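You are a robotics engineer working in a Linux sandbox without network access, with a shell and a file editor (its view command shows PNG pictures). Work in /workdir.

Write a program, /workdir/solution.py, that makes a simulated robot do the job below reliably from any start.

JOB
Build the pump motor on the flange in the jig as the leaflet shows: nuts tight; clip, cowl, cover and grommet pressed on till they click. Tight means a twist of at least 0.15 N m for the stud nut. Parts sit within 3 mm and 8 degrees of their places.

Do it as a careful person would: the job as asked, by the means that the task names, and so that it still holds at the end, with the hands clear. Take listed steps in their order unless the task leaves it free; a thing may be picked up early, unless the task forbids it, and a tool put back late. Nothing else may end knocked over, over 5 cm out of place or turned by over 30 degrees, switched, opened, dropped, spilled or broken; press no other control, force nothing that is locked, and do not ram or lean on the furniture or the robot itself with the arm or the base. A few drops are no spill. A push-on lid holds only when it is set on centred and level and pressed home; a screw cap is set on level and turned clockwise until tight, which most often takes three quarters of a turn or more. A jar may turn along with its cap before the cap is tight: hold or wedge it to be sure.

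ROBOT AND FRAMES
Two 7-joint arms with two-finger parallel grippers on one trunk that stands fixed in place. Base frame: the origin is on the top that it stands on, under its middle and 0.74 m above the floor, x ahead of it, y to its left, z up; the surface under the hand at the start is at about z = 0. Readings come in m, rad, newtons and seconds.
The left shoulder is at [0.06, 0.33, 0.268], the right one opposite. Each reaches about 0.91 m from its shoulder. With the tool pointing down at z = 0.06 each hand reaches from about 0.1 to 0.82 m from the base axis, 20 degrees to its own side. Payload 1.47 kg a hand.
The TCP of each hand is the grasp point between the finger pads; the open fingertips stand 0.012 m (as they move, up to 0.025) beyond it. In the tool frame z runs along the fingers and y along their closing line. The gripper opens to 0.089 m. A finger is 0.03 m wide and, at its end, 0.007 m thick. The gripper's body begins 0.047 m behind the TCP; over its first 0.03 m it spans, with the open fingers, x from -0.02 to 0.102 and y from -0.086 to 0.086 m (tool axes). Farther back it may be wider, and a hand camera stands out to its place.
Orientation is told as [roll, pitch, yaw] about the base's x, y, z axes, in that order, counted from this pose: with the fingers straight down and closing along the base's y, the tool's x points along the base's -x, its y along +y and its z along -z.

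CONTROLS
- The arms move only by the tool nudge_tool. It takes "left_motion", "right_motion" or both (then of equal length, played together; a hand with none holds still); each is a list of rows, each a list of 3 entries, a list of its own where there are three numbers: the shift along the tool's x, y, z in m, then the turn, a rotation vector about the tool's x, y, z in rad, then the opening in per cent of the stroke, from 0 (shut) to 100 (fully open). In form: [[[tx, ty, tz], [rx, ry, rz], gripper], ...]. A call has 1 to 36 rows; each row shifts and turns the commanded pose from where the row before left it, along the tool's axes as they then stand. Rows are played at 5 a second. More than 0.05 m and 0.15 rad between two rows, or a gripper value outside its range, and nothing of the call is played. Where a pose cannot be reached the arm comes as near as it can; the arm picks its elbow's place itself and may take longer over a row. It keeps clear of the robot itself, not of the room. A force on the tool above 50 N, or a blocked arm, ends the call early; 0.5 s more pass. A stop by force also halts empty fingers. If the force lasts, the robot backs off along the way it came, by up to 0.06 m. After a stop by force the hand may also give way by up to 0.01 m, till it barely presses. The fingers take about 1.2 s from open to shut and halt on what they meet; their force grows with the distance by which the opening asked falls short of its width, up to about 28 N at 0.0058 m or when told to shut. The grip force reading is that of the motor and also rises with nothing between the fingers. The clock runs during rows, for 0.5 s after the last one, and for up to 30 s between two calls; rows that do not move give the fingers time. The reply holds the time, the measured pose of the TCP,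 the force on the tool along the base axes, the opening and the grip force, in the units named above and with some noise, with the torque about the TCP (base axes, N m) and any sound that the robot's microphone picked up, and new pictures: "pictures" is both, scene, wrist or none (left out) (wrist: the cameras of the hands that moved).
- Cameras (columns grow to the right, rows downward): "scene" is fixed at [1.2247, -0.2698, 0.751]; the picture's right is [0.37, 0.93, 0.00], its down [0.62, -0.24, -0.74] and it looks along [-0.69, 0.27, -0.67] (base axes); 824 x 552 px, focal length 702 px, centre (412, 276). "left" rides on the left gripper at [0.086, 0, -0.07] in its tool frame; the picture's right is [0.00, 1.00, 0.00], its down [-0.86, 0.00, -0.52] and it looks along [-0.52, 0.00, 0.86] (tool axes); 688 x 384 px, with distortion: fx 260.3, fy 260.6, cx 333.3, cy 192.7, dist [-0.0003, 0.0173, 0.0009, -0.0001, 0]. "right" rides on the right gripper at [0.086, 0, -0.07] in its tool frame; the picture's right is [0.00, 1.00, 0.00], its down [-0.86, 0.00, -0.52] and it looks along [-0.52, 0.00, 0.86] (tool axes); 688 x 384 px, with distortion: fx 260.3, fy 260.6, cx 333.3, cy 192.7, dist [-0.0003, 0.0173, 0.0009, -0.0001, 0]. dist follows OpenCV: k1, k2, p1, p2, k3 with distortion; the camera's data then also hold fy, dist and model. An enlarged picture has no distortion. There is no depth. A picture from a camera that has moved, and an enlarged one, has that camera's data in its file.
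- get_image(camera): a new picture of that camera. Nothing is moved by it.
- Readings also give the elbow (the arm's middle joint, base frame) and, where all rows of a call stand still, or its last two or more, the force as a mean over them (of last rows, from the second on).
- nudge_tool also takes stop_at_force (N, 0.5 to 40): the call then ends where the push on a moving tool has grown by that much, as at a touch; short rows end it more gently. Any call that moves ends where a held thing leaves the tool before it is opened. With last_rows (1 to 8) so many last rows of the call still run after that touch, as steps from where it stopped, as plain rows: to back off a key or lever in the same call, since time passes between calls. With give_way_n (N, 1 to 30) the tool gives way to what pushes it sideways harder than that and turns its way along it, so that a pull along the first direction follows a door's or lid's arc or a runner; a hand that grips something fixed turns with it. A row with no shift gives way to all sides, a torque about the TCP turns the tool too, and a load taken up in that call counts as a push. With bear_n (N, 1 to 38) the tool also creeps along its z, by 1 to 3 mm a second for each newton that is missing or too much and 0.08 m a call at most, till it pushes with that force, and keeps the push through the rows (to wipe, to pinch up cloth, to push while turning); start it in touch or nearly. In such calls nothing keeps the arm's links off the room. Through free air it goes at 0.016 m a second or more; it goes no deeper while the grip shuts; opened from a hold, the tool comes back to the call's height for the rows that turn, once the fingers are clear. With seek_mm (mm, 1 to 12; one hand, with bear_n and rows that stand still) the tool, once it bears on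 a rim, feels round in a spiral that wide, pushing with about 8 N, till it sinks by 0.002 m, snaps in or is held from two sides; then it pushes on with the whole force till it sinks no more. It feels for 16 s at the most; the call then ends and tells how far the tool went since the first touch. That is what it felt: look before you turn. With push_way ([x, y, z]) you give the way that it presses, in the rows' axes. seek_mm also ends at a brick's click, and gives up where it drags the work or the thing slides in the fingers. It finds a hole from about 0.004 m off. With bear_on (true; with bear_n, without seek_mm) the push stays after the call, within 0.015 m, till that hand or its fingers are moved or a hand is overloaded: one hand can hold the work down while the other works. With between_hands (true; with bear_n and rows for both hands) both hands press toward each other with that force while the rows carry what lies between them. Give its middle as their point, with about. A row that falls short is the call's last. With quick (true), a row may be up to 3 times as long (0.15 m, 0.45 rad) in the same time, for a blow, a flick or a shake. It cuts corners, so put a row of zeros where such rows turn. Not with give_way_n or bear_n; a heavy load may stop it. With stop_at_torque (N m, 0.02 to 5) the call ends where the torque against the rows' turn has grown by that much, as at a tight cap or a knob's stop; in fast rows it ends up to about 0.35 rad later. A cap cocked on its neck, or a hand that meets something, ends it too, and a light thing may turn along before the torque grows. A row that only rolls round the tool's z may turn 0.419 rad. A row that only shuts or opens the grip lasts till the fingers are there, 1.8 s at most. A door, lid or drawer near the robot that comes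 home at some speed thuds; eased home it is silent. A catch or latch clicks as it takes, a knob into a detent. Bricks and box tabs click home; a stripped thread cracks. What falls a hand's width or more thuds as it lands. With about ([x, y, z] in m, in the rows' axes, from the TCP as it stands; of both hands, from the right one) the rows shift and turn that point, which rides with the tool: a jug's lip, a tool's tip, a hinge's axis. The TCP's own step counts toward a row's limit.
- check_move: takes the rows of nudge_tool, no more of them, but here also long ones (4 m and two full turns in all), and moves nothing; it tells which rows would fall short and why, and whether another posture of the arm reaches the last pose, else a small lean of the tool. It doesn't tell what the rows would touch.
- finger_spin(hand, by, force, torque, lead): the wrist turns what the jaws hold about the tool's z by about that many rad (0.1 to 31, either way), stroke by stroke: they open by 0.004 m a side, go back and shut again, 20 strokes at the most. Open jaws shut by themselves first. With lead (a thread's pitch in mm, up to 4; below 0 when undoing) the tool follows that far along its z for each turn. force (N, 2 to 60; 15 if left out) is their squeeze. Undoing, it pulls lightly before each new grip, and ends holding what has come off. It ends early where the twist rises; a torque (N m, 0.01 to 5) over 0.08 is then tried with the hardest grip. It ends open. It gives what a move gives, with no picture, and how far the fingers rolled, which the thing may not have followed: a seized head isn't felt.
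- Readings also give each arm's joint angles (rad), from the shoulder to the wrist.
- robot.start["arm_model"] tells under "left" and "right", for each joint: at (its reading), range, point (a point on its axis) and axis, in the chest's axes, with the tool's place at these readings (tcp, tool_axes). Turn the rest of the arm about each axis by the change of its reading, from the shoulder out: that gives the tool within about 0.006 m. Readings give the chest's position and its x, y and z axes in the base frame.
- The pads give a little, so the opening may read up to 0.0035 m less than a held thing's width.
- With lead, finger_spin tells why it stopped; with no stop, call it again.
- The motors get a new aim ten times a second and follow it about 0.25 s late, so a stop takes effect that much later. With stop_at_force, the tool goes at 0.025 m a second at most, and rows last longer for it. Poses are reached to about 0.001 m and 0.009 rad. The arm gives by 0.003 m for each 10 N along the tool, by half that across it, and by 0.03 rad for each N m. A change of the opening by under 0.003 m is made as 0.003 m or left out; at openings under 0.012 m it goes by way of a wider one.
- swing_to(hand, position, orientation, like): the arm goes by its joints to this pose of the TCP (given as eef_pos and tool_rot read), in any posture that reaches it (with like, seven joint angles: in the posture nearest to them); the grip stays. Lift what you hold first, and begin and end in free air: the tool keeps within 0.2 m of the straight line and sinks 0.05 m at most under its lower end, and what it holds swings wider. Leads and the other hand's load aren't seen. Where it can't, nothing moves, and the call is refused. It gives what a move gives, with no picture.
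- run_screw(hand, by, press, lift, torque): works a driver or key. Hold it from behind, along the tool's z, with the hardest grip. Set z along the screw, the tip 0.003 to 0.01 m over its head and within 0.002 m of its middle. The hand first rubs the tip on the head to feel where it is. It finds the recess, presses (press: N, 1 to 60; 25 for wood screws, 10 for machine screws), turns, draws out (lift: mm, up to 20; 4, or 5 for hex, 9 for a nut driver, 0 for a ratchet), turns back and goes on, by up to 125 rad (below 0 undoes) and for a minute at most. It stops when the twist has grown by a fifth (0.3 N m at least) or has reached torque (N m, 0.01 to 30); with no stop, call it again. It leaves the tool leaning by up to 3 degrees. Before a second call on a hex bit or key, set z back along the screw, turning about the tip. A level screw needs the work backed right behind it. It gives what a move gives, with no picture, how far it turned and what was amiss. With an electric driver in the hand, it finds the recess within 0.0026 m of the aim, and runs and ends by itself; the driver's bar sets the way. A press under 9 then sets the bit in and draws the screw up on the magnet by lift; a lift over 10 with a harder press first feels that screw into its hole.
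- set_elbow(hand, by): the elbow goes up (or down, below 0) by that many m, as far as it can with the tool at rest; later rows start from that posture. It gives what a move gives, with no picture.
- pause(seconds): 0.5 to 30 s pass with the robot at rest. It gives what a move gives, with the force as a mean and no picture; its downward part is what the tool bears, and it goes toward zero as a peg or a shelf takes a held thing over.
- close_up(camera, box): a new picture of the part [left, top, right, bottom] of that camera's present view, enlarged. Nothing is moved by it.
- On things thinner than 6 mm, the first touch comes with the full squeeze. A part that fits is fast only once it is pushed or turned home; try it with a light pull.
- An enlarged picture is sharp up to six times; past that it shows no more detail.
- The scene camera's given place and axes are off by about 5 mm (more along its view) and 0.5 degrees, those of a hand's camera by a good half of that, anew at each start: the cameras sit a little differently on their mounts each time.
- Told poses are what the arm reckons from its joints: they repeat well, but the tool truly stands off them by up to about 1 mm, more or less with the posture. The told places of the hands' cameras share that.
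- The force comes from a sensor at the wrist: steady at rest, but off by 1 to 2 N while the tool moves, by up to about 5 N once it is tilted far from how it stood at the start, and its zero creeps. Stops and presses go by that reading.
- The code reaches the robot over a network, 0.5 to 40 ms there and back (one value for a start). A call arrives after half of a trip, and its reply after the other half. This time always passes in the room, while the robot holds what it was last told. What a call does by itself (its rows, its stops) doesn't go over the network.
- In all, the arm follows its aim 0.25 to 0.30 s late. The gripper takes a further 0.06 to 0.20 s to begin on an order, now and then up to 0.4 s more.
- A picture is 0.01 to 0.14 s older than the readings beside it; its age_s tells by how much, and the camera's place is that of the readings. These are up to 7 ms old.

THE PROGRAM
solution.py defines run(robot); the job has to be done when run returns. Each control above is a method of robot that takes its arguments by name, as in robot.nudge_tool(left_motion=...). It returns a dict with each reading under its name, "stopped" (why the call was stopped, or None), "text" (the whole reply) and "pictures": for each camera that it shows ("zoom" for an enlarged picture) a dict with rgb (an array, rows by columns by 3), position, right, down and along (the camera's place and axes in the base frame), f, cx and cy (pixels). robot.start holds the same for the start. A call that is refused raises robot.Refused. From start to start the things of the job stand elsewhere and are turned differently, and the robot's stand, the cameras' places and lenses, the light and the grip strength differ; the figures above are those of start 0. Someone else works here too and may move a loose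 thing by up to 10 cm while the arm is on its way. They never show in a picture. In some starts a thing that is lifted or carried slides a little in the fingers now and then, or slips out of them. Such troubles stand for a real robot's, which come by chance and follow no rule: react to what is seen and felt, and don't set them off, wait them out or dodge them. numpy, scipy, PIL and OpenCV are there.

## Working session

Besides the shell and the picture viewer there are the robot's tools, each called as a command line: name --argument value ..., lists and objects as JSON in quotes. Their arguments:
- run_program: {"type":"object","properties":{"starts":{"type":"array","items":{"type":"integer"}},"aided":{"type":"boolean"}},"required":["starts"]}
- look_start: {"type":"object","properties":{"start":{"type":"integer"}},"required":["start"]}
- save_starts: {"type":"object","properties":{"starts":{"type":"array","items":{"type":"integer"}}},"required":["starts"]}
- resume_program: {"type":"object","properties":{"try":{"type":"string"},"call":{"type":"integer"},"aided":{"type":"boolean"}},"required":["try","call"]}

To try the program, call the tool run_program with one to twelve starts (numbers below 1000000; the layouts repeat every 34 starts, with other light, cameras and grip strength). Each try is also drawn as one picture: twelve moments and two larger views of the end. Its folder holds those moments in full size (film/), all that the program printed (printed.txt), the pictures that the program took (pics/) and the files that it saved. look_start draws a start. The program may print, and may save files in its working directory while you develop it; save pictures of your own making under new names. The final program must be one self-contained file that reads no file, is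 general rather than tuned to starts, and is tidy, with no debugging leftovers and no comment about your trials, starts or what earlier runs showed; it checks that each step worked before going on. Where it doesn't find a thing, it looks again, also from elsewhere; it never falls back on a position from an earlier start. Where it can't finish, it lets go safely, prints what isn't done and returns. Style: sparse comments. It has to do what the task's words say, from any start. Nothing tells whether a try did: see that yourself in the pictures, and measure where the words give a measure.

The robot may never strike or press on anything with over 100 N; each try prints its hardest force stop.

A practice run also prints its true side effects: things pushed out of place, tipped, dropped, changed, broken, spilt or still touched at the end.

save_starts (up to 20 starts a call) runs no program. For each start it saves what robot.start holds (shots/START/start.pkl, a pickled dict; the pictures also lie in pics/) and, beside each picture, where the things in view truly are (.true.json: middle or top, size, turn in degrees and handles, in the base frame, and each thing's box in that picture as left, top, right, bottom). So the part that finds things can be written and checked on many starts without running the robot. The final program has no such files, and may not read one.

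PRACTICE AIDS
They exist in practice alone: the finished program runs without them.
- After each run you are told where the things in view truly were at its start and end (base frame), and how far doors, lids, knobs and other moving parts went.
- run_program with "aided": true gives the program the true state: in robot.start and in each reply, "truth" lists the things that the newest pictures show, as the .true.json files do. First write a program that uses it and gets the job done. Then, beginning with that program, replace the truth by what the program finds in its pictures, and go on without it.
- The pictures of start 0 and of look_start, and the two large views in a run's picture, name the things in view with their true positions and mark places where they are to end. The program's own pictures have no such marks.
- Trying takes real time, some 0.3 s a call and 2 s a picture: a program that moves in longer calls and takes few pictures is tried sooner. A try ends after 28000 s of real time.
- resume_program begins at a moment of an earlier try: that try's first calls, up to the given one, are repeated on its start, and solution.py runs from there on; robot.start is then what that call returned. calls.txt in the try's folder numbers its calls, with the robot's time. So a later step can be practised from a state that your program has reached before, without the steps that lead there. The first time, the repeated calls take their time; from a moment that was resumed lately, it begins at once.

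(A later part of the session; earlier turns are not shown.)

```bash
cd /workdir && cat src/30_arm.py src/40_views.py src/45_edges.py
```

```text
# ---------------------------------------------------------------- the arms

STIFFNESS = np.array([1500, 1500, 1000, 1000, 1000, 800, 800])


def fingertip(opening):
    """How far the fingertips stand beyond the TCP."""
    return np.sqrt(0.055 ** 2 - (opening / 2 - 0.009) ** 2) - 0.03004


@lru_cache
def gripper_balls(opening):
    """Balls (x, y, z, radius) that fill the gripper, in the tool frame."""
    face, tip = opening / 2 / MM, fingertip(opening) / MM
    finger = np.vstack([grid(np.linspace(-12, 12, 7), (0, 7), (0,), (0,)),
                        grid(np.linspace(-16, 16, 9), (0, 7), (-4, -9, -16, -24, -32, -40), (0,)),
                        grid((-5, 0, 5), (10,), (-11, -17, -23, -29, -35), (3,)),
                        grid((-5, 5), (9,), (-47,), (9,)),
                        grid((0,), (20,), (-62,), (11,))]) + (0, face, tip, 0)
    corner = np.array([0, 49 + 0.3 * opening / MM, -52 - 0.25 * opening / MM, 12])
    finger = np.vstack([finger, corner, (corner + finger[-1]) / 2])
    body = np.vstack([grid((-6, 13), np.linspace(-39, 39, 7), (-61,), (15,)),
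                      grid((2,), (-26, 0, 26), (-85,), (30,)), grid((0,), (-15, 15), (-120,), (40,)),
                      grid((-42,), (0,), (-93, -112), (19,)),
                      [(0, 0, -160, 52), (93, 0, -81, 21), (72, 0, -98, 12), (55, 0, -109, 12)]])
    return np.vstack([finger, finger * (1, -1, 1, 1), body]) * MM


def rough_balls(opening):
    """The gripper with fewer and larger balls."""
    balls = gripper_balls(opening)
    fingers = grid((-0.009, 0.009), np.array([-1, 1]) * (opening / 2 + 0.004), fingertip(opening) - np.array([8, 20, 32]) * MM, (0.01,))
    return np.vstack([fingers, balls[balls[:, 3] > 0.005]])


def gripper_shape(opening):
    face, tip = opening / 2 / MM, fingertip(opening) / MM
    shape = Shape().box((-22, 29), (-54, 54), (-120, -45))
    for side in (-1, 1):
        shape.box((-16.5, 16.5), (side * (face + 0.2), side * (face + 14)), (tip - 41, tip + 0.3))
        shape.box((-15, 15), (side * (face - 1), side * (face + 40)), (tip - 75, tip - 38))
    return shape


class Arm:
    """Kinematics for many postures at once."""

    def __init__(self, start, side):
        model = start["arm_model"][side]
        chest = frame(start["chest position"], np.array(start["chest axes"]).T)
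        self.zero, self.limits = np.array(model["at"]), np.array(model["range"])
        self.points, self.axes = carry(chest, model["point"]), unit(np.array(model["axis"]) @ chest[:3, :3].T)
        self.tool = chest @ frame(model["tcp"], turn(turn_vector(np.array(model["tool_axes"]).T)))
        self.shoulder = self.points[0]
        self.cross = np.cross(np.eye(3), self.axes[:, None])
        self.links, self.balls = self.body()

    def body(self):
        shoulder, top, elbow, wrist, hand = self.points[[1, 2, 3, 5, 6]]
        forearm = self.axes[4] * ((elbow - wrist) @ self.axes[4])
        balls = [(0, shoulder * (1, 1, share), 0.06) for share in (0.1, 0.3, 0.5, 0.7)]
        upper = top - shoulder
        across, bend, tilt = self.axes[[1, 3, 5]] * np.sign(self.axes[0, 2]) * np.array([[1], [-1], [-1]])
        balls += [(1, shoulder, 0.062), (3, elbow, 0.06), (4, elbow + 0.07 * bend, 0.058), (5, wrist, 0.055)]
        balls += [(2, shoulder + share * upper + off * across, 0.058)
                  for share, off in ((0, 0.085), (0.2, 0.08), (0.38, 0.04), (0.55, 0))]
        balls += [(3, place - off * bend, 0.06) for place, off in ((shoulder + 0.78 * upper, 0), (shoulder + 0.8 * upper, 0.032), (elbow, 0.025))]
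        balls += [(4, wrist + share * forearm + off * bend, 0.052)
                  for share, off in ((0.88, 0.06), (0.75, 0.02), (0.58, 0), (0.42, 0))]
        balls += [(5, wrist + share * forearm + off * tilt, 0.048) for share, off in ((0.28, 0.03), (0.14, 0.06), (0, 0.06))]
        balls += [(6, hand - back * self.tool[:3, 2], 0.05) for back in (0.01, 0.06, 0.11)]
        return np.array([ball[0] for ball in balls]), np.array([[*ball[1], ball[2]] for ball in balls])

    def chain(self, joints):
        angles = (np.atleast_2d(joints) - self.zero)[..., None, None]
        steps = np.tile(np.eye(4), (len(angles), 8, 1, 1))
        turns = np.eye(3) + np.sin(angles) * self.cross + (1 - np.cos(angles)) * (self.cross @ self.cross)
        steps[:, 1:, :3, :3] = turns
        steps[:, 1:, :3, 3] = self.points - (turns @ self.points[..., None])[..., 0]
        for i in range(2, 8):
            steps[:, i] = steps[:, i - 1] @ steps[:, i]
        return steps

    def poses(self, joints):
        return self.chain(joints)[:, 7] @ self.tool

    def bulk(self, joints):
        """The arm's balls, without the gripper's, for each posture."""
        links = self.chain(joints)[:, self.links]
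        centres = (links[..., :3, :3] @ self.balls[:, :3, None])[..., 0] + links[..., :3, 3]
        return np.concatenate([centres, np.broadcast_to(self.balls[:, 3:], (*centres.shape[:2], 1))], -1)

    def guess(self, poses, swivel):
        way = poses[:, :2, 3] - 0.25 * poses[:, :2, 2] - self.shoulder[:2]
        joints = np.tile([0.0, 0.0, swivel, 1.5, 0.0, 1.4, 0.0], (len(poses), 1))
        joints[:, 0] = np.arctan2(way[:, 1], way[:, 0]) * np.sign(self.axes[0, 2]) - swivel
        tools = self.poses(joints)
        roll = np.einsum("nij,ni->nj", tools[:, :3, :2], poses[:, :3, 0])
        joints[:, 6] = np.arctan2(roll[:, 1], roll[:, 0]) * np.sign(self.axes[6] @ self.tool[:3, 2])
        return joints

    def slopes(self, links):
        """How the tool shifts and turns with each joint."""
        axes = (links[:, :7, :3, :3] @ self.axes[..., None])[..., 0]
        points = (links[:, :7, :3, :3] @ self.points[..., None])[..., 0] + links[:, :7, :3, 3]
        return np.concatenate([np.cross(axes, (links[:, 7] @ self.tool)[:, None, :3, 3] - points), axes], -1)

    def give(self, joints):
        """How far the tool gives to a force, in m to the newton."""
        shifts = self.slopes(self.chain(joints))[0, :, :3]
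        return shifts.T @ (shifts / STIFFNESS[:, None]) + np.diag([0.15, 0.15, 0.3]) * MM

    def solve(self, poses, joints):
        """Postures that reach the poses with the third joint left as given, and which of them do."""
        joints = np.array(np.broadcast_to(joints, (len(poses), 7)))
        for _ in range(30):
            links = self.chain(joints)
            tools = links[:, 7] @ self.tool
            swing = turn_vector(poses[:, :3, :3] @ tools[:, :3, :3].transpose(0, 2, 1))
            error = np.c_[poses[:, :3, 3] - tools[:, :3, 3], 0.3 * swing]
            if norm(error).max() < 1e-4:
                break
            slopes = self.slopes(links) * (1, 1, 1, 0.3, 0.3, 0.3)
            slopes[:, 2] = 0
            square = slopes.transpose(0, 2, 1) @ slopes + 1e-4 * np.eye(6)
            step = (slopes @ np.linalg.solve(square, error[..., None]))[..., 0]
            joints += step / np.maximum(np.abs(step).max(1, keepdims=True) / 0.4, 1)
            joints[:, 6] = wrap(joints[:, 6])
        return joints, (norm(error) < 1e-3) & (self.slack(joints) > 0.06)

    def slack(self, joints):
        """How far the postures keep from the joints' ends and from a straight or folded elbow."""
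        ends = np.minimum(joints - self.limits[:, 0], self.limits[:, 1] - joints).min(-1)
        return np.minimum(ends, 1.4 - np.abs(joints[..., 3] - 1.6))
# ---------------------------------------------------------------- pictures

# Mean and spread of log(R/G), log(B/G) and log(G), each counted from the bench's.
COLOURS = {
    "bench": [(0, 0, 0, 0.05, 0.04, 0.13), (0, 0, -0.3, 0.08, 0.06, 0.35)],
    "black": [(0.22, 0.1, -1.15, 0.13, 0.11, 0.5)],
    "plate": [(0.22, 0.1, -1.1, 0.13, 0.11, 0.5)],
    "steel": [(0.23, 0.12, 0.15, 0.06, 0.06, 0.45), (0.14, 0.06, -0.5, 0.1, 0.08, 0.5)],
    "ribbed": [(0.15, 0.08, -0.7, 0.12, 0.09, 0.7)],
    "white": [(0.23, 0.1, 0.25, 0.06, 0.06, 0.45)],
    "grey": [(0.23, 0.12, -0.1, 0.06, 0.05, 0.3)],
    "beige": [(0.28, -0.06, 0.3, 0.06, 0.08, 0.35)],
    "paper": [(0.27, 0.03, 0.25, 0.05, 0.05, 0.25)],
    "brass": [(0.42, -0.7, -0.2, 0.13, 0.28, 0.55)],
    "orange": [(0.75, -0.2, 0.05, 0.25, 0.22, 0.3)],
    "copper": [(0.6, -0.05, -1.1, 0.4, 0.2, 0.5)],
    "red": [(1.3, 0.03, -0.85, 0.3, 0.15, 0.45)],
    "teal": [(-0.6, 0.02, -0.75, 0.28, 0.09, 0.55)],
    "green": [(-0.52, -0.3, -0.2, 0.2, 0.1, 0.35)],
    "blue": [(-0.2, 0.7, -0.7, 0.3, 0.25, 0.35)],
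}


def sample(image, pixels):
    spots = pixels.reshape(len(pixels), -1, 2).astype(np.float32)
    values = cv2.remap(image, spots, None, cv2.INTER_LINEAR, borderMode=cv2.BORDER_REPLICATE)
    return values.reshape(*pixels.shape[:-1], *image.shape[2:])


def blurred(image, sigma):
    return cv2.GaussianBlur(image, (0, 0), sigma)


def grown(mask, by):
    return cv2.dilate(mask.astype(np.uint8), cv2.getStructuringElement(cv2.MORPH_ELLIPSE, (2 * by + 1,) * 2)) > 0


def picture_pose(picture):
    axes = np.c_[picture["right"], picture["down"], picture["along"]]
    return frame(picture["position"], turn(turn_vector(axes)))


class Mount:
    """How a camera truly sits against its told place, and how the bench looks to it."""

    def __init__(self, picture):
        self.pose = frame()
        self.learn_bench(picture["rgb"])

    def learn_bench(self, rgb):
        logs = np.log(rgb[::3, ::3].reshape(-1, 3) + 4.0)
        green = (np.abs(logs[:, 1] - logs[:, 0] - 0.3) < 0.15) & (logs[:, 1] - logs[:, 2] > 0.03)
        self.bench = np.median(logs[green], 0) if green.mean() > 0.03 else np.log([95.0, 121.0, 104.0])


class View:
    def __init__(self, picture, mount):
        self.rgb, self.mount, self.told = picture["rgb"], mount, picture_pose(picture)
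        self.focal, self.centre = picture["f"], np.array([picture["cx"], picture["cy"]]) - 0.5
        self.size = np.array(self.rgb.shape[1::-1])
        self.screens, self.balls, self.matches = [], np.zeros((0, 4)), {}

    @property
    def pose(self):
        return self.told @ self.mount.pose

    @property
    def eye(self):
        return self.pose[:3, 3]

    def pixels(self, points):
        seen = carry(inverse(self.pose), points)
        return seen[..., :2] / np.maximum(seen[..., 2:], 1e-3) * self.focal + self.centre

    def rays(self, pixels):
        flat = (pixels - self.centre) / self.focal
        return np.concatenate([flat, np.ones_like(flat[..., :1])], -1) @ self.pose[:3, :3].T

    def point(self, pixel, height):
        way = self.rays(pixel)
        return self.eye + way * (height - self.eye[2]) / way[..., 2:]

    def scale(self, point):
        """Pixels to the metre at a point."""
        return self.focal / max((point - self.eye) @ self.pose[:3, 2], 0.02)

    def inside(self, pixels, margin=0):
        return ((pixels >= margin) & (pixels <= self.size - 1 - margin)).all(-1)

    def hits(self, thing, pixels):
        back = inverse(thing.pose)
        return thing.shape.cast(carry(back, self.eye), self.rays(pixels) @ back[:3, :3].T)

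    def box(self, thing):
        corners = self.pixels(carry(thing.pose, grid(*thing.shape.extent.T)))
        return corners.min(0), corners.max(0)

    def may_hide(self, screen, thing):
        way, off = thing.middle - self.eye, screen.middle - self.eye
        return norm(off - way * np.clip(off @ way / (way @ way), 0, 1)) < screen.size + thing.size

    def render(self, things):
        """The depth and the colour that the things would show at every second pixel."""
        columns, rows = (np.arange(0.5, length, 2) for length in self.size)
        spots = grid(rows, columns)[:, ::-1]
        depth, colours = np.full(len(spots), np.inf), np.full(len(spots), "", object)
        for thing in things:
            low, high = self.box(thing)
            near = np.nonzero(((spots >= low) & (spots <= high)).all(1))[0]
            if len(near):
                hits = self.hits(thing, spots[near])
                front = hits.min(0) < depth[near]
                depth[near[front]] = hits.min(0)[front]
                colours[near[front]] = np.array(thing.shape.colours, object)[hits.argmin(0)[front]]
        return depth.reshape(len(rows), -1), colours.reshape(len(rows), -1)

    def enlarged(self, image):
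        return cv2.resize(image.astype(np.float32), tuple(self.size), interpolation=cv2.INTER_NEAREST)

    @cached_property
    def arms(self):
        mask = np.zeros(self.rgb.shape[:2], np.uint8)
        for ball, pixel in zip(self.balls, self.pixels(self.balls[:, :3])):
            way = ball[:3] - self.eye
            slant = way @ self.pose[:3, 2] / norm(way)
            if slant > 0.5:
                radius = (ball[3] + 0.006) * self.scale(ball[:3]) / slant
                cv2.circle(mask, tuple(int(x) for x in pixel), int(radius), 1, -1)
        return mask > 0

    @cached_property
    def robot(self):
        """Where the robot stands in the picture."""
        return self.arms | self.covered(self.screens, 5)

    def covered(self, things, margin):
        return grown(self.enlarged(np.isfinite(self.render(things)[0])), margin)

    @cached_property
    def tones(self):
        return blurred(np.sqrt(self.rgb.astype(np.float32) / 255), 0.8)

    @cached_property
    def tints(self):
        logs = np.log(blurred(self.rgb.astype(np.float32), 0.6) + 4) - self.mount.bench.astype(np.float32)
        tints = np.dstack([logs[..., 0] - logs[..., 1], logs[..., 2] - logs[..., 1], logs[..., 1]])
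        coarse = cv2.resize(tints, None, fx=0.125, fy=0.125, interpolation=cv2.INTER_AREA)
        drift = np.zeros_like(coarse)
        for spread, sigma in (((0.08, 0.07, 0.5), 25), ((0.06, 0.05, 0.25), 7)):
            weights = np.exp(-0.5 * (((coarse - drift) / np.float32(spread)) ** 2).sum(-1, keepdims=True))
            drift += blurred((coarse - drift) * weights, sigma) / (blurred(weights, sigma)[..., None] + 0.03)
        return tints - cv2.resize(drift, tuple(self.size))

    def density(self, colour):
        total = 0
        for row in np.float32(COLOURS[colour]):
            far = cv2.transform(np.square((self.tints - row[:3]) / row[3:]), np.ones((1, 3)))
            total = total + (1 + far / 12) ** -7.5 / (15.7 * row[3:].prod())
        return total / len(COLOURS[colour])

    @cached_property
    def bench(self):
        return self.density("bench")

    def match(self, colour):
        """For each pixel, the chance that it has this colour rather than the bench's or any other."""
        if colour not in self.matches:
            if colour == "bench":
                self.matches[colour] = self.bench / (self.bench + 2)
            else:
                density = self.density(colour)
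                self.matches[colour] = density / (density + 0.5 * self.bench + 0.12)
        return self.matches[colour]


# ---------------------------------------------------------------- finding things by colour and outline

class Setting:
    """A view with what is known to stand in front of a thing, and how well each pixel would do for its surroundings."""

    def __init__(self, view, masked, depth=None, ground=None):
        self.view, self.masked = view, masked
        self.depth = np.where(masked, 0, np.inf) if depth is None else depth
        self.ground = view.match("bench") if ground is None else ground


def likeness(setting, thing, reach):
    """The best agreement with the picture within reach of the thing's place, and the pose that has it."""
    view = setting.view
    low, high = view.box(thing)
    step = int(max(np.ceil(np.sqrt((high - low).prod()) / 36), 1))
    if step > 60 or (high - low).min() < 4:
        return 0.0, thing.pose
    columns, rows = (np.arange(int(low[i]) - 3 * step, int(high[i]) + 4 * step, step) for i in (0, 1))
    spots = grid(rows, columns)[:, ::-1]
    hits = view.hits(thing, spots)
    body = np.isfinite(hits).any(0)
    halo = (grown(body.reshape(len(rows), -1), 3) & ~grown(body.reshape(len(rows), -1), 1)).ravel()
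    colours = np.array(thing.shape.colours, object)[hits.argmin(0)]
    depth = np.where(body, hits.min(0), hits.min()) - 0.002
    span = reach * view.scale(thing.middle)
    stride = int(max(span // 4, 1))
    shifts = grid(*[np.arange(-int(span / stride + 0.5), int(span / stride + 0.5) + 1) * stride] * 2)

    def total(image, chosen):
        pixels = spots[chosen] + shifts[:, None]
        x, y = np.clip(pixels, 0, view.size - 1).transpose(2, 0, 1)
        shown = view.inside(pixels) & (setting.depth[y, x] > depth[chosen])
        return (image[y, x] * shown).sum(1), shown.sum(1)

    sums = [total(view.match(colour), body & (colours == colour)) for colour in set(colours[body]) - {None}]
    if not sums:
        return 0.0, thing.pose
    agree, shown = np.sum(sums, 0)
    ground, around = total(setting.ground, halo)
    hidden = (body & (colours != None)).sum() - shown
    scores = agree / (shown + 0.3 * hidden + 1e-6) * (0.3 + 0.7 * ground / (around + 0.15 * (halo.sum() - around) + 1e-6))
    best = scores.argmax()
    moved = view.point(view.pixels(thing.middle) + shifts[best], thing.middle[2]) - thing.middle
    return scores[best], shifted(thing.pose, moved)


def settle(setting, thing, reach):
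    """Tries an upright thing at the places within reach and in all turns."""
    name, period = thing.name, PERIODS.get(thing.name)
    yaws = np.arange(0, period, 0.27) if period else [0.0]
    score, pose = max((likeness(setting, Thing(name, level(*thing.place, yaw)), reach) for yaw in yaws), key=first)
    for share in (0.3, 0.1):
        yaws = np.array([-0.35, 0, 0.35]) * share if period else [0.0]
        score, pose = max((likeness(setting, Thing(name, pose @ level(yaw=yaw)), reach * share) for yaw in yaws), key=first)
    return score, Thing(name, pose)


# What stands out in a thing of several colours: these colours, at this height, over this radius.
LOOKS = {name: (shape.colours[:1], shape.height / 2, shape.radius) for name, shape in SHAPES.items()} | {
    "jig": (["plate", "steel", "beige"], 0.02, 0.075),
    "stator": (["teal", "black"], 0.04, 0.04),
    "shield": (["steel"], 0.014, 0.03),
    "rotor": (["ribbed", "steel"], 0.06, 0.018),
    "stand": (["beige"], 0.01, 0.024),
    "socket": (["beige"], 0.002, 0.018),
    "cover": (["black"], 0.012, 0.022),
    "capacitor": (["white", "blue", "black"], 0.02, 0.012),
    "connector": (["green"], 0.018, 0.011),
    "bearing": (["orange"], 0.008, 0.012),
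}


def paint_of(view, name):
    return np.max([view.match(colour) for colour in LOOKS[name][0]], 0)


def patches(view, name, masked, area, count):
    """Points in the area (x, y, radius) where a patch of the thing's colours stands out."""
    _, height, width = LOOKS[name]
    cell = max(width / 4, 0.002)
    steps = np.arange(-area[2] - 3 * width, area[2] + 3 * width, cell)
    points = grid(area[0] + steps, area[1] + steps, (height,)).reshape(len(steps), len(steps), 3)
    pixels = view.pixels(points)
    paint = sample(paint_of(view, name) * ~masked, pixels) * view.inside(pixels)
    paint = blurred(paint, 0.55 * width / cell) - blurred(paint, 1.5 * width / cell)
    near = np.ones((2 * int(width / cell) + 1,) * 2, np.uint8)
    peaks = (paint >= cv2.dilate(paint, near)) & (paint > 0.07) & (norm(points[..., :2] - area[:2]) < area[2])
    return points[peaks][np.argsort(-paint[peaks])[:count]]


def spot(setting, name, area, count=5):
    """Likely upright things of this kind in the area, with their scores."""
    reach = {"stator": 0.035, "jig": 0.03, "rotor": 0.016}.get(name, 0.01)
    points = patches(setting.view, name, setting.masked, area, count)
    return [settle(setting, Thing(name, level(*point[:2])), reach) for point in points]


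def evidence(views, colour, points):
    """Mean match of each row of points, from -1 to 1; what cannot be seen counts as 0."""
    total = 0
    for view in views:
        pixels = view.pixels(points)
        paint = (2 * blurred(view.match(colour), 1.5) - 1) * ~view.robot
        total = total + (sample(paint.astype(np.float32), pixels) * view.inside(pixels)).mean(-1)
    return total / len(views)


def find_leaflet(views, jig):
    """The leaflet's pose, at the middle of its lower edge."""
    along = np.linspace(-0.205, 0.205, 12)
    sheet = np.vstack([grid(along, (0,), (0.006, 0.1, 0.2, 0.29)), grid((-0.21, 0.21), (0,), np.linspace(0.02, 0.28, 8))])
    rim = np.vstack([grid(along, (0,), (0.325,)), grid((-0.24, 0.24), (0,), np.linspace(0.03, 0.28, 6))])
    lean = leaflet(frame())[0].pose
    sheet, rim, front = carry(lean, sheet), carry(lean, rim), grid(along, (-0.012,), (0,))
    trials = grid(np.arange(-0.15, 0.16, 0.03), np.arange(0.13, 0.36, 0.02), np.arange(0, 2 * np.pi, 0.1))
    for spread in (0.02, 0.007, None):
        poses = np.array([level(*jig.place, yaw) @ level(x, y) for x, y, yaw in trials])
        on, off, before = (points @ poses[:, :3, :3].transpose(0, 2, 1) + poses[:, None, :3, 3] for points in (sheet, rim, front))
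        scores = evidence(views, "paper", on) - 0.4 * evidence(views, "paper", off) + 0.4 * evidence(views, "bench", before)
        if spread:
            trials = trials[scores.argmax()] + grid(*[np.linspace(-1.5, 1.5, 9) * spread] * 3) * (2, 1, 3)
    return poses[scores.argmax()]


def find_wall(views, sheet):
    """The partition behind the leaflet, put as near as it can be where its foot does not show."""
    trials = grid(np.arange(0.19, 0.33, 0.005), np.arange(-0.12, 0.121, 0.01))
    poses = np.array([sheet @ level(0, y, 0, yaw) for y, yaw in trials])
    along = np.r_[np.linspace(-0.7, -0.24, 20), np.linspace(0.24, 0.7, 20)]
    near, far = (grid(along, (y,), (0,)) @ poses[:, :3, :3].transpose(0, 2, 1) + poses[:, None, :3, 3] for y in (-0.015, 0.015))
    scores = evidence(views, "bench", near) - evidence(views, "bench", far) - 0.3 * trials[:, 0] - 0.2 * np.abs(trials[:, 1])
    return Thing("wall", poses[scores.argmax()], Shape().box((-1500, 1500), (-8, 45), (0, 520)))
# ---------------------------------------------------------------- measuring things by their edges

def freedom(across, up, lean, yaw):
    """How far a fit may be expected to move a thing, in mm and degrees."""
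    return np.r_[np.array([across, across, up]) * MM, np.radians([lean, lean, yaw])]


def shown_edges(view, thing, screens):
    """The edge points that the camera can see: in the thing's frame, as pixels, and their normals."""
    points, tangents = thing.shape.edges(carry(inverse(thing.pose), view.eye))
    spots = carry(thing.pose, points)
    pixels = view.pixels(spots)
    ways = unit(view.pixels(carry(thing.pose, points + 1e-4 * tangents)) - pixels)
    shown = view.inside(pixels, 4) & ~thing.shape.hides(thing.pose, view.eye, spots, 0.25 * MM)
    for screen in [*screens, *view.screens]:
        if screen is not thing and view.may_hide(screen, thing):
            shown &= ~screen.shape.hides(screen.pose, view.eye, spots, -0.2 * MM)
    shown[shown] = ~view.arms[pixels[shown, 1].astype(int), pixels[shown, 0].astype(int)]
    return points[shown], pixels[shown], ways[shown, ::-1] * (-1, 1)


def best_shift(view, pixels, normals, span):
    """The shift in the picture, up to span pixels, that lays the points on edges of their own slant."""
    stride = max(span / 12, 1.0)
    image = blurred(view.tones, 0.6 * stride)
    shifts = grid(*[np.arange(-span, span + 0.1, stride)] * 2)
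    keep = slice(None, None, max(len(pixels) // 160, 1))
    spots, across = pixels[keep, None] + shifts, stride * normals[keep, None]
    along = across[..., ::-1] * (-1, 1)
    step, slide = (norm(sample(image, spots + way) - sample(image, spots - way)) for way in (across, along))
    return shifts[(np.maximum(step - slide, 0) / (step + 0.025)).mean(0).argmax()], stride


def nearest_edges(view, pixels, normals, reach):
    """How far along its normal each point is from an edge of the picture, and that edge's strength."""
    offsets = np.arange(-reach - 1, reach + 1.01, 0.5)
    spots = pixels[:, None] + offsets[:, None] * normals[:, None]
    along = 2 * normals[:, None, ::-1] * (-1, 1)
    tones = sum(sample(view.tones, spots + side * along) for side in (-1, 0, 1)) / 3
    slope, offsets = norm(tones[:, 2:] - tones[:, :-2]), offsets[2:-2]
    left, middle, right = slope[:, :-2], slope[:, 1:-1], slope[:, 2:]
    merit = ((middle >= left) & (middle > right) & (middle > 0.005)) * np.sqrt(middle) * np.exp(-1.4 * (offsets / reach) ** 2)
    best = np.arange(len(merit)), merit.argmax(1)
    finer = 0.25 * (left - right)[best] / np.minimum((left - 2 * middle + right)[best], -1e-9)
    found = merit[best] > 0
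    return (offsets[best[1]] + finer) * found, middle[best] * found


def fit(thing, views, leeway, search, screens=(), mount_leeway=None):
    """Lays the thing's edges on those in the views and tells which share of them is there.

    With mount_leeway the place of the views' camera is fitted too."""
    mount = views[0].mount
    prior = np.r_[leeway, np.full(6, 1e-7) if mount_leeway is None else mount_leeway]
    moved, support = np.zeros(12), 0.0
    for stage, reach in enumerate((5, 5, 3, 2, 2)):
        rows = []
        for view in views:
            points, pixels, normals = shown_edges(view, thing, screens)
            if len(points) < 12:
                continue
            scale, shift, stride = view.scale(thing.middle), np.zeros(2), 1
            if stage == 0 and search * scale > 3:
                shift, stride = best_shift(view, pixels, normals, search * scale)
            offsets, strength = nearest_edges(view, pixels + shift, normals, max(reach, 1.5 * stride))
            seen = carry(inverse(view.pose) @ thing.pose, points)
            slope = np.c_[normals, -(normals * seen[:, :2]).sum(1) / seen[:, 2]] * view.focal / seen[:, 2:]
            own, levers = slope @ view.pose[:3, :3].T, points @ thing.pose[:3, :3].T
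            noise = np.hypot(0.35, 0.04 * MM * scale)
            rows.append(np.c_[own, np.cross(levers, own), -slope, np.cross(slope, seen), offsets + normals @ shift,
                              strength, np.full((len(points), 2), (noise, 20 / len(points)))])
        if not rows:
            return 0.0
        rows = np.vstack(rows)
        slopes, (offsets, strength, noise, share) = rows[:, :12] * prior, rows[:, 12:].T
        step = np.zeros(12)
        for i in range(8):
            width = 1e3 if stage == i == 0 else noise * reach * (4 if stage == 0 and i < 3 else 0.7)
            weights = share * strength / (strength + 0.02) / noise ** 2 / (1 + ((offsets - slopes @ step) / width) ** 2) ** 2
            step = np.linalg.solve(slopes.T @ (slopes * weights[:, None]) + np.eye(12), slopes.T @ (weights * offsets) - moved)
        moved += step
        shift, swing, seat = np.split(step * prior, (3, 6))
        thing.pose, mount.pose = frame(thing.place + shift, turn(swing) @ thing.pose[:3, :3]), stepped(mount.pose, seat)
        close = np.abs(offsets - slopes @ step) < 2.2 * noise
        support = np.average(close * strength ** 2 / (strength ** 2 + 0.012 ** 2), weights=share)
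    return support
```

```bash
cd /workdir && cat src/47_lying.py src/50_hand.py
```

```text
# ---------------------------------------------------------------- finding a part however it lies

ALIKE = [{"steel", "white", "grey", "ribbed", "beige", None}, {"black", "plate", "ribbed", "teal", "copper"}, {"brass", "orange"}]


def setting_for(view, name, things):
    """The setting of a part that may lie on or among the things; what looks like it there is masked."""
    depth, colours = view.render(things)
    own = set(LOOKS[name][0])
    alike = own.union(*(group for group in ALIKE if own & group))
    same = grown(view.enlarged(np.any([colours == colour for colour in alike], 0)), 2)
    ground = np.where(grown(view.enlarged(np.isfinite(depth)), 2), 1 - paint_of(view, name), view.match("bench"))
    return Setting(view, view.robot | same, np.where(view.robot, 0, view.enlarged(depth)), np.maximum(ground, 0.7 * same))


@lru_cache
def stances(name, step):
    """Turns of a part, about so many radians apart, that differ to the eye."""
    period, found = PERIODS.get(name), []
    leans = np.linspace(0, np.pi, 2 * round(np.pi / 2 / step) + 1)
    for lean in leans[leans < 1.6] if name in EITHER_WAY_UP else leans:
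        for way in np.linspace(0, 2 * np.pi, max(round(2 * np.pi * np.sin(lean) / step), 1), endpoint=False):
            rolls = np.linspace(0, period, round(period / step), endpoint=False) if period else [0]
            found += [turn((0, 0, way)) @ turn((0, lean, 0)) @ turn((0, 0, roll)) for roll in rolls]
    return found


def centred(name, middle, axes):
    return Thing(name, frame(middle - axes @ SHAPES[name].extent.mean(0), axes))


def landing(view, point, name, things):
    """Where on the line of sight through the point a part would meet the bench or a thing."""
    half = np.ptp(SHAPES[name].extent, axis=0).min() / 2
    points = view.point(view.pixels(point), np.arange(min(0.18, view.eye[2] - 0.05), half, -0.002)[:, None])
    met = np.min([thing.distance(points) for thing in things], 0) < 0.5 * half
    return points[met.argmax() if met.any() else -1]


def agreement(settings, thing, reach):
    """Moves the thing to where its best places in the views cross, and tells how well it agrees with them."""
    scores, poses = zip(*(likeness(setting, thing, reach) for setting in settings))
    square, total = 0.002 * np.eye(3), np.zeros(3)
    for setting, score, pose in zip(settings, scores, poses):
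        moved = pose[:3, 3] - thing.place
        way = unit(thing.middle + moved - setting.view.eye)
        across = score * (np.eye(3) - np.outer(way, way))
        square, total = square + across, total + across @ moved
    return np.mean(scores), Thing(thing.name, shifted(thing.pose, np.linalg.solve(square, total)))


def glimpse(settings, name, point, reach):
    """The part's rough pose near the point, by its colours, and the score."""
    return max((agreement(settings, centred(name, point, axes), reach) for axes in stances(name, 0.8)), key=first)


def identify(views, name, point, things, hints=()):
    """The pose in which a part near the point, or at one of the hinted poses, agrees best with the views, and the score."""
    settings = [setting_for(view, name, things) for view in views]
    size = SHAPES[name].size
    for reach in (0.012 + 0.4 * size, 0.004 + 0.2 * size):
        point = glimpse(settings, name, point, reach)[1].middle
    found = [agreement(settings, centred(name, point, axes), 0.002 + 0.15 * size) for axes in stances(name, 0.4)]
    trials = [thing for _, thing in sorted(found, key=first, reverse=True)[:8]]
    trials += [centred(name, thing.middle, thing.pose[:3, :3] @ DOWN) for thing in trials[:4]]
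    trials += [max((item for item in found if item[1].pose[2, 2] * side > 0.99), key=first, default=found[0])[1] for side in (1, -1)]
    trials += sorted((Thing(name, pose) for pose in hints), key=lambda thing: -agreement(settings, thing, 0)[0])[:6]
    scored = []
    for trial in trials:
        for lean, search in ((10, 0.002), (4, 0)):
            support = fit(trial, views, freedom(2, 2, lean, lean), search, things)
        scored.append((support * agreement(settings, trial, 0)[0] * (trial.bottom > -0.003), trial))
    return max(scored, key=first)
# ---------------------------------------------------------------- moving a hand

STROKE = 0.0888
RELEASE = 0.0045


class Trouble(Exception):
    """A step did not work."""


def gap(balls, things):
    """For each set of balls, its least distance from the things, up to 0.05 m."""
    least = np.full(len(balls), 0.05)
    for thing in things:
        near = norm(balls[..., :3] - thing.middle) - balls[..., 3] < thing.size + 0.05
        if near.any():
            np.minimum.at(least, np.nonzero(near)[0], thing.distance(balls[near][:, :3]) - balls[near][:, 3])
    return least


def apart(balls, others):
    return (norm(balls[..., :, None, :3] - others[..., None, :, :3]) - balls[..., :, None, 3] - others[..., None, :, 3]).min((-1, -2))


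def placed(balls, poses):
    centres = balls[:, :3] @ poses[:, :3, :3].transpose(0, 2, 1) + poses[:, None, :3, 3]
    return np.concatenate([centres, np.broadcast_to(balls[:, 3:], (*centres.shape[:2], 1))], -1)


def hull_balls(thing):
    """A few balls that hold a thing, in its own frame."""
    radius, height = thing.shape.radius, thing.shape.height
    if radius < 0.02:
        return grid((0,), (0,), np.linspace(0.8 * radius, height, int(height / radius) + 2), (radius,))
    around = np.arange(12) * np.pi / 6
    ring = np.c_[np.cos(around), np.sin(around)] * (radius - 0.006)
    return np.array([(*xy, z, 0.008) for xy in [*ring, *ring[::2] / 2] for z in (0.006, height - 0.006)])


def line(start, goal, step=0.04):
    swing = turn_vector(start[:3, :3].T @ goal[:3, :3])
    way = goal[:3, 3] - start[:3, 3]
    count = int(np.ceil(max(norm(way) / step, norm(swing) / 0.14, 1)))
    return [frame(start[:3, 3] + way * share, start[:3, :3] @ turn(swing * share)) for share in np.arange(1, count + 1) / count]


class Hand:
    def __init__(self, cell, side):
        self.cell, self.robot, self.side = cell, cell.robot, side
        self.arm = Arm(self.robot.start, side)
        picture = self.robot.start["pictures"][side]
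        self.mount, self.camera = Mount(picture), inverse(self.pose) @ picture_pose(picture)
        self.aim, self.asked, self.tare = self.pose, STROKE, np.zeros(6)
        self.held = self.hold = self.width = self.supposed = None
        self.calibrated, self.shunned = False, []

    def reading(self, name):
        return np.array(self.cell.readings[f"{self.side}_{name}"])

    @property
    def pose(self):
        return frame(self.reading("eef_pos"), Rotation.from_euler("xyz", self.reading("tool_rot")).as_matrix() @ DOWN)

    @property
    def joints(self):
        return self.reading("joint angles")

    @property
    def opening(self):
        return float(self.reading("opening"))

    @property
    def load(self):
        """Force and torque on the tool, counted from those at the last touch's beginning."""
        return np.r_[self.reading("ft_force"), self.reading("wrist_torque")] - self.tare

    @property
    def other(self):
        return next(hand for hand in self.cell.hands if hand is not self)

    def balls(self):
        joints = self.joints if self.supposed is None else self.supposed
        return np.vstack([self.arm.bulk(joints)[0], placed(rough_balls(self.opening), self.arm.poses(joints))[0]])

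    def heed(self, reply):
        self.cell.readings = reply
        log(self, reply)  # DEV
        self.cell.listen(reply)
        if self.held:
            self.held.pose = self.pose @ self.hold
            if self.opening < max(0.4 * self.width, self.asked + 0.0008) or "left the tool" in (reply["stopped"] or ""):
                part, self.held, self.aim = self.held, None, self.pose
                self.cell.forget(part)
                self.grip(self.width + RELEASE)
                raise Trouble(f"the {part.name} slipped out of the {self.side} hand")
        return reply["stopped"]

    def play(self, poses, opening=None, **options):
        """Goes through the poses; tells why it stopped, if it did."""
        self.asked = self.asked if opening is None else float(np.clip(opening, 0, STROKE))
        for begin in range(0, len(poses), 36):
            rows = []
            for pose in poses[begin:begin + 36]:
                step, self.aim = inverse(self.aim) @ pose, pose
                rows.append([step[:3, 3].tolist(), turn_vector(step[:3, :3]).tolist(), 100 * self.asked / STROKE])
            rows = sabotage(self, rows, options)  # DEV
            stopped = self.heed(self.robot.nudge_tool(**{f"{self.side}_motion": rows}, **options))
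            if stopped:
                self.aim = self.pose
                return stopped
        return None

    def move(self, *poses, step=0.04, **options):
        """Straight moves from free air, counted from where the hand truly is."""
        if norm(self.aim[:3, 3] - self.pose[:3, 3]) > 0.0006:
            self.aim = self.pose
        stopped = self.play([pose for ends in zip([self.aim, *poses], poses) for pose in line(*ends, step)], **options)
        if stopped:
            raise Trouble(f"the {self.side} hand met something on its way")

    def rise(self, by, step=0.03):
        self.play(line(self.aim, shifted(self.aim, by * UP), step))

    def grip(self, opening):
        self.play([self.aim], opening)

    def touch(self, pose, force, step=0.002):
        """Moves towards the pose till it meets something; tells whether it did."""
        self.tare = self.tare + self.load
        return bool(self.play(line(self.aim, pose, step), stop_at_force=force))

    def press(self, force, floor, steady=False):
        """Pushes down ever harder, giving way to all sides, till it bears the force, has sunk to the floor or hears a click."""
        give, place, heard, stalled = self.arm.give(self.joints), self.pose[:3, 3], len(self.cell.sounds), 0
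        for _ in range(40):
            push, twist = self.load[:3], self.load[5]
            stalled += push[2] > force - 1.5
            easy = steady or norm(push[:2]) < 1 + 0.1 * force and abs(twist) < 0.04
            if stalled > (1 if easy else 3) or self.pose[2, 3] < floor or self.cell.clicked(heard):
                break
            way = give @ (push - min(max(push[2], 0) + 7, force) * UP) + 0.6 * steady * (place - self.pose[:3, 3]) * (1, 1, 0)
            way[2] = max(way[2], floor - self.pose[2, 3] - 0.004)
            self.play([frame(self.aim[:3, 3] + way, turn(np.clip(0.08 * twist, -0.02, 0.02) * UP) @ self.aim[:3, :3])])

    def ease(self):
        """Takes the push off."""
        self.play(line(self.aim, frame(self.pose[:3, 3], self.aim[:3, :3]), 0.008))

    def spin(self, by, torque, lead):
        stopped = self.heed(self.robot.finger_spin(hand=self.side, by=by, force=15, torque=torque, lead=lead))
        self.aim, self.asked = self.pose, self.opening
        return stopped or ""

    def gaps(self, joints, opening=None, fingers=True):
        """For each posture, how near the arm, the gripper and its load come to things, the robot and the clutter."""
        arm, links = self.arm.bulk(joints), self.arm.links
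        tool = rough_balls(max(self.opening, self.asked) if opening is None else opening)
        if not fingers:
            tool = tool[tool[:, 2] < -0.075]
        elif self.held:
            tool = np.vstack([tool, placed(hull_balls(self.held), self.hold[None])[0]])
        tool = placed(tool, self.arm.poses(joints))
        moving = np.concatenate([arm[:, links > 2], tool], 1)
        things = [thing for thing in self.cell.everything() if thing is not self.held]
        shunned = [np.abs(np.atleast_2d(joints) - posture)[:, :6].max(1) / 4 - 0.025 for posture in self.shunned]
        return np.c_[gap(tool, things), gap(arm[:, links > 2], things), gap(arm[:, links == 2], things) + 0.015,
                     apart(moving, self.other.balls()), apart(tool, arm[:, links < 3]),
                     (moving[..., 2] - moving[..., 3]).min(1) + 0.01 - self.cell.clutter * fingers,
                     np.min([np.ones(len(arm)), *shunned], 0)]

    def room(self, joints, opening=None, fingers=True):
        behind = ~self.cell.before_wall(self.arm.poses(joints)[:, :3, 3])
        return self.gaps(joints, opening, fingers).min(1) - behind

    def passable(self, start, goal, ends):
        """Whether the straight way between two postures is free; near the ends it may be as tight as they are."""
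        path = np.linspace(start, goal, int(np.abs(goal - start).max() / 0.025) + 3)
        slopes = np.array([0.06, 0.02, 0.02, 0.03, 0.03, 0.06, 0.02])
        needed = np.min([gaps - 0.003 + np.outer(np.abs(path - end)[:, :6].max(1), slopes) for end, gaps in ends], 0)
        return all((self.gaps(path[::every]) > np.minimum(needed[::every], 0.022)).all() for every in (8, 1))

    def raised(self, joints, by):
        for inward in (0, 0.4, 0.9):
            pose = self.arm.poses(joints)[0]
            way = UP - inward * unit((pose[:3, 3] - self.arm.shoulder) * (1, 1, 0))
            found, good = self.arm.solve(shifted(pose, by * way)[None], joints)
            if good[0] and np.abs(found[0] - joints).max() < 1.2:
                return found[0]
        return joints

    def route(self, goal):
        """Postures by which the goal is reached without touching anything."""
        start = self.joints
        ends = [(end, self.gaps(end)[0]) for end in (start, goal)]
        if self.passable(start, goal, ends):
            return [goal]
        leaving, arriving = ([end] + [over for over in (self.raised(end, by) for by in (0.05, 0.11, 0.18, 0.27))
                                      if over is not end and self.passable(end, over, ends)] for end in (start, goal))
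        for i, j in sorted(np.ndindex(len(leaving), len(arriving)), key=sum)[1:]:
            if self.passable(leaving[i], arriving[j], ends):
                return [leaving[i]][:i] + [arriving[j]][:j] + [goal]
        chance = self.cell.chance
        for attempt in range(400):
            early, late = leaving[chance.integers(len(leaving))], arriving[chance.integers(len(arriving))]
            via = early + (late - early) * chance.random(7) + chance.normal(0, 0.2 + attempt / 800, 7) * (1, 1, 1, 1, 0.4, 0.6, 1)
            via[1] -= 0.5 * chance.random()
            upright = not self.held or self.arm.poses(via)[0, 2, 2] < -0.4
            if upright and self.arm.slack(via) > 0.1 and self.passable(early, via, ends) and self.passable(via, late, ends):
                return [step for step in (early, via, late) if step is not start and step is not goal] + [goal]
        self.shunned.append(goal)
        raise Trouble(f"the {self.side} arm finds no free way")

    def swing(self, goal, splits=3):
        """Goes straight to a posture, in halves where the tool would bow out or the robot refuses."""
        start = self.joints
        path = self.arm.poses(np.linspace(start, goal, 9))
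        bow = norm(path[:, :3, 3] - np.linspace(path[0, :3, 3], path[-1, :3, 3], 9)).max()
        if bow < 0.12 or not splits:
            angles = Rotation.from_matrix(path[-1, :3, :3] @ DOWN).as_euler("xyz")
            with suppress(self.robot.Refused):
                _n[0] += 1  # DEV
                reply = self.robot.swing_to(hand=self.side, position=path[-1, :3, 3].tolist(),
                                            orientation=angles.tolist(), like=goal.tolist())
                _n[0] -= 1  # DEV
                self.aim = path[-1]
                if self.heed(reply):
                    self.aim = self.pose
                    self.shunned.append(self.joints)
                    raise Trouble(f"the {self.side} arm met something on its way")
                return
            say("refused", goal)  # DEV
        if not splits:
            self.shunned.append(goal)
            raise Trouble(f"the {self.side} arm cannot swing there")
        self.swing((start + goal) / 2, splits - 1)
        self.swing(goal, splits - 1)

    def travel(self, goal):
        if np.abs(goal - self.joints).max() > 0.004:
            for joints in self.route(goal):
                self.swing(joints)

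    def postures(self, poses):
        """For each pose a posture with a level elbow, or else with a swivelled one, and whether there is any."""
        poses = np.array(poses)
        joints, good = self.arm.solve(poses, self.arm.guess(poses, 0.0))
        for swivel in (0.5, -0.5):
            again = ~good & (np.abs(joints[:, 6]) > 2.9)
            if again.any():
                joints[again], good[again] = self.arm.solve(poses[again], self.arm.guess(poses[again], swivel))
        return joints, good
```

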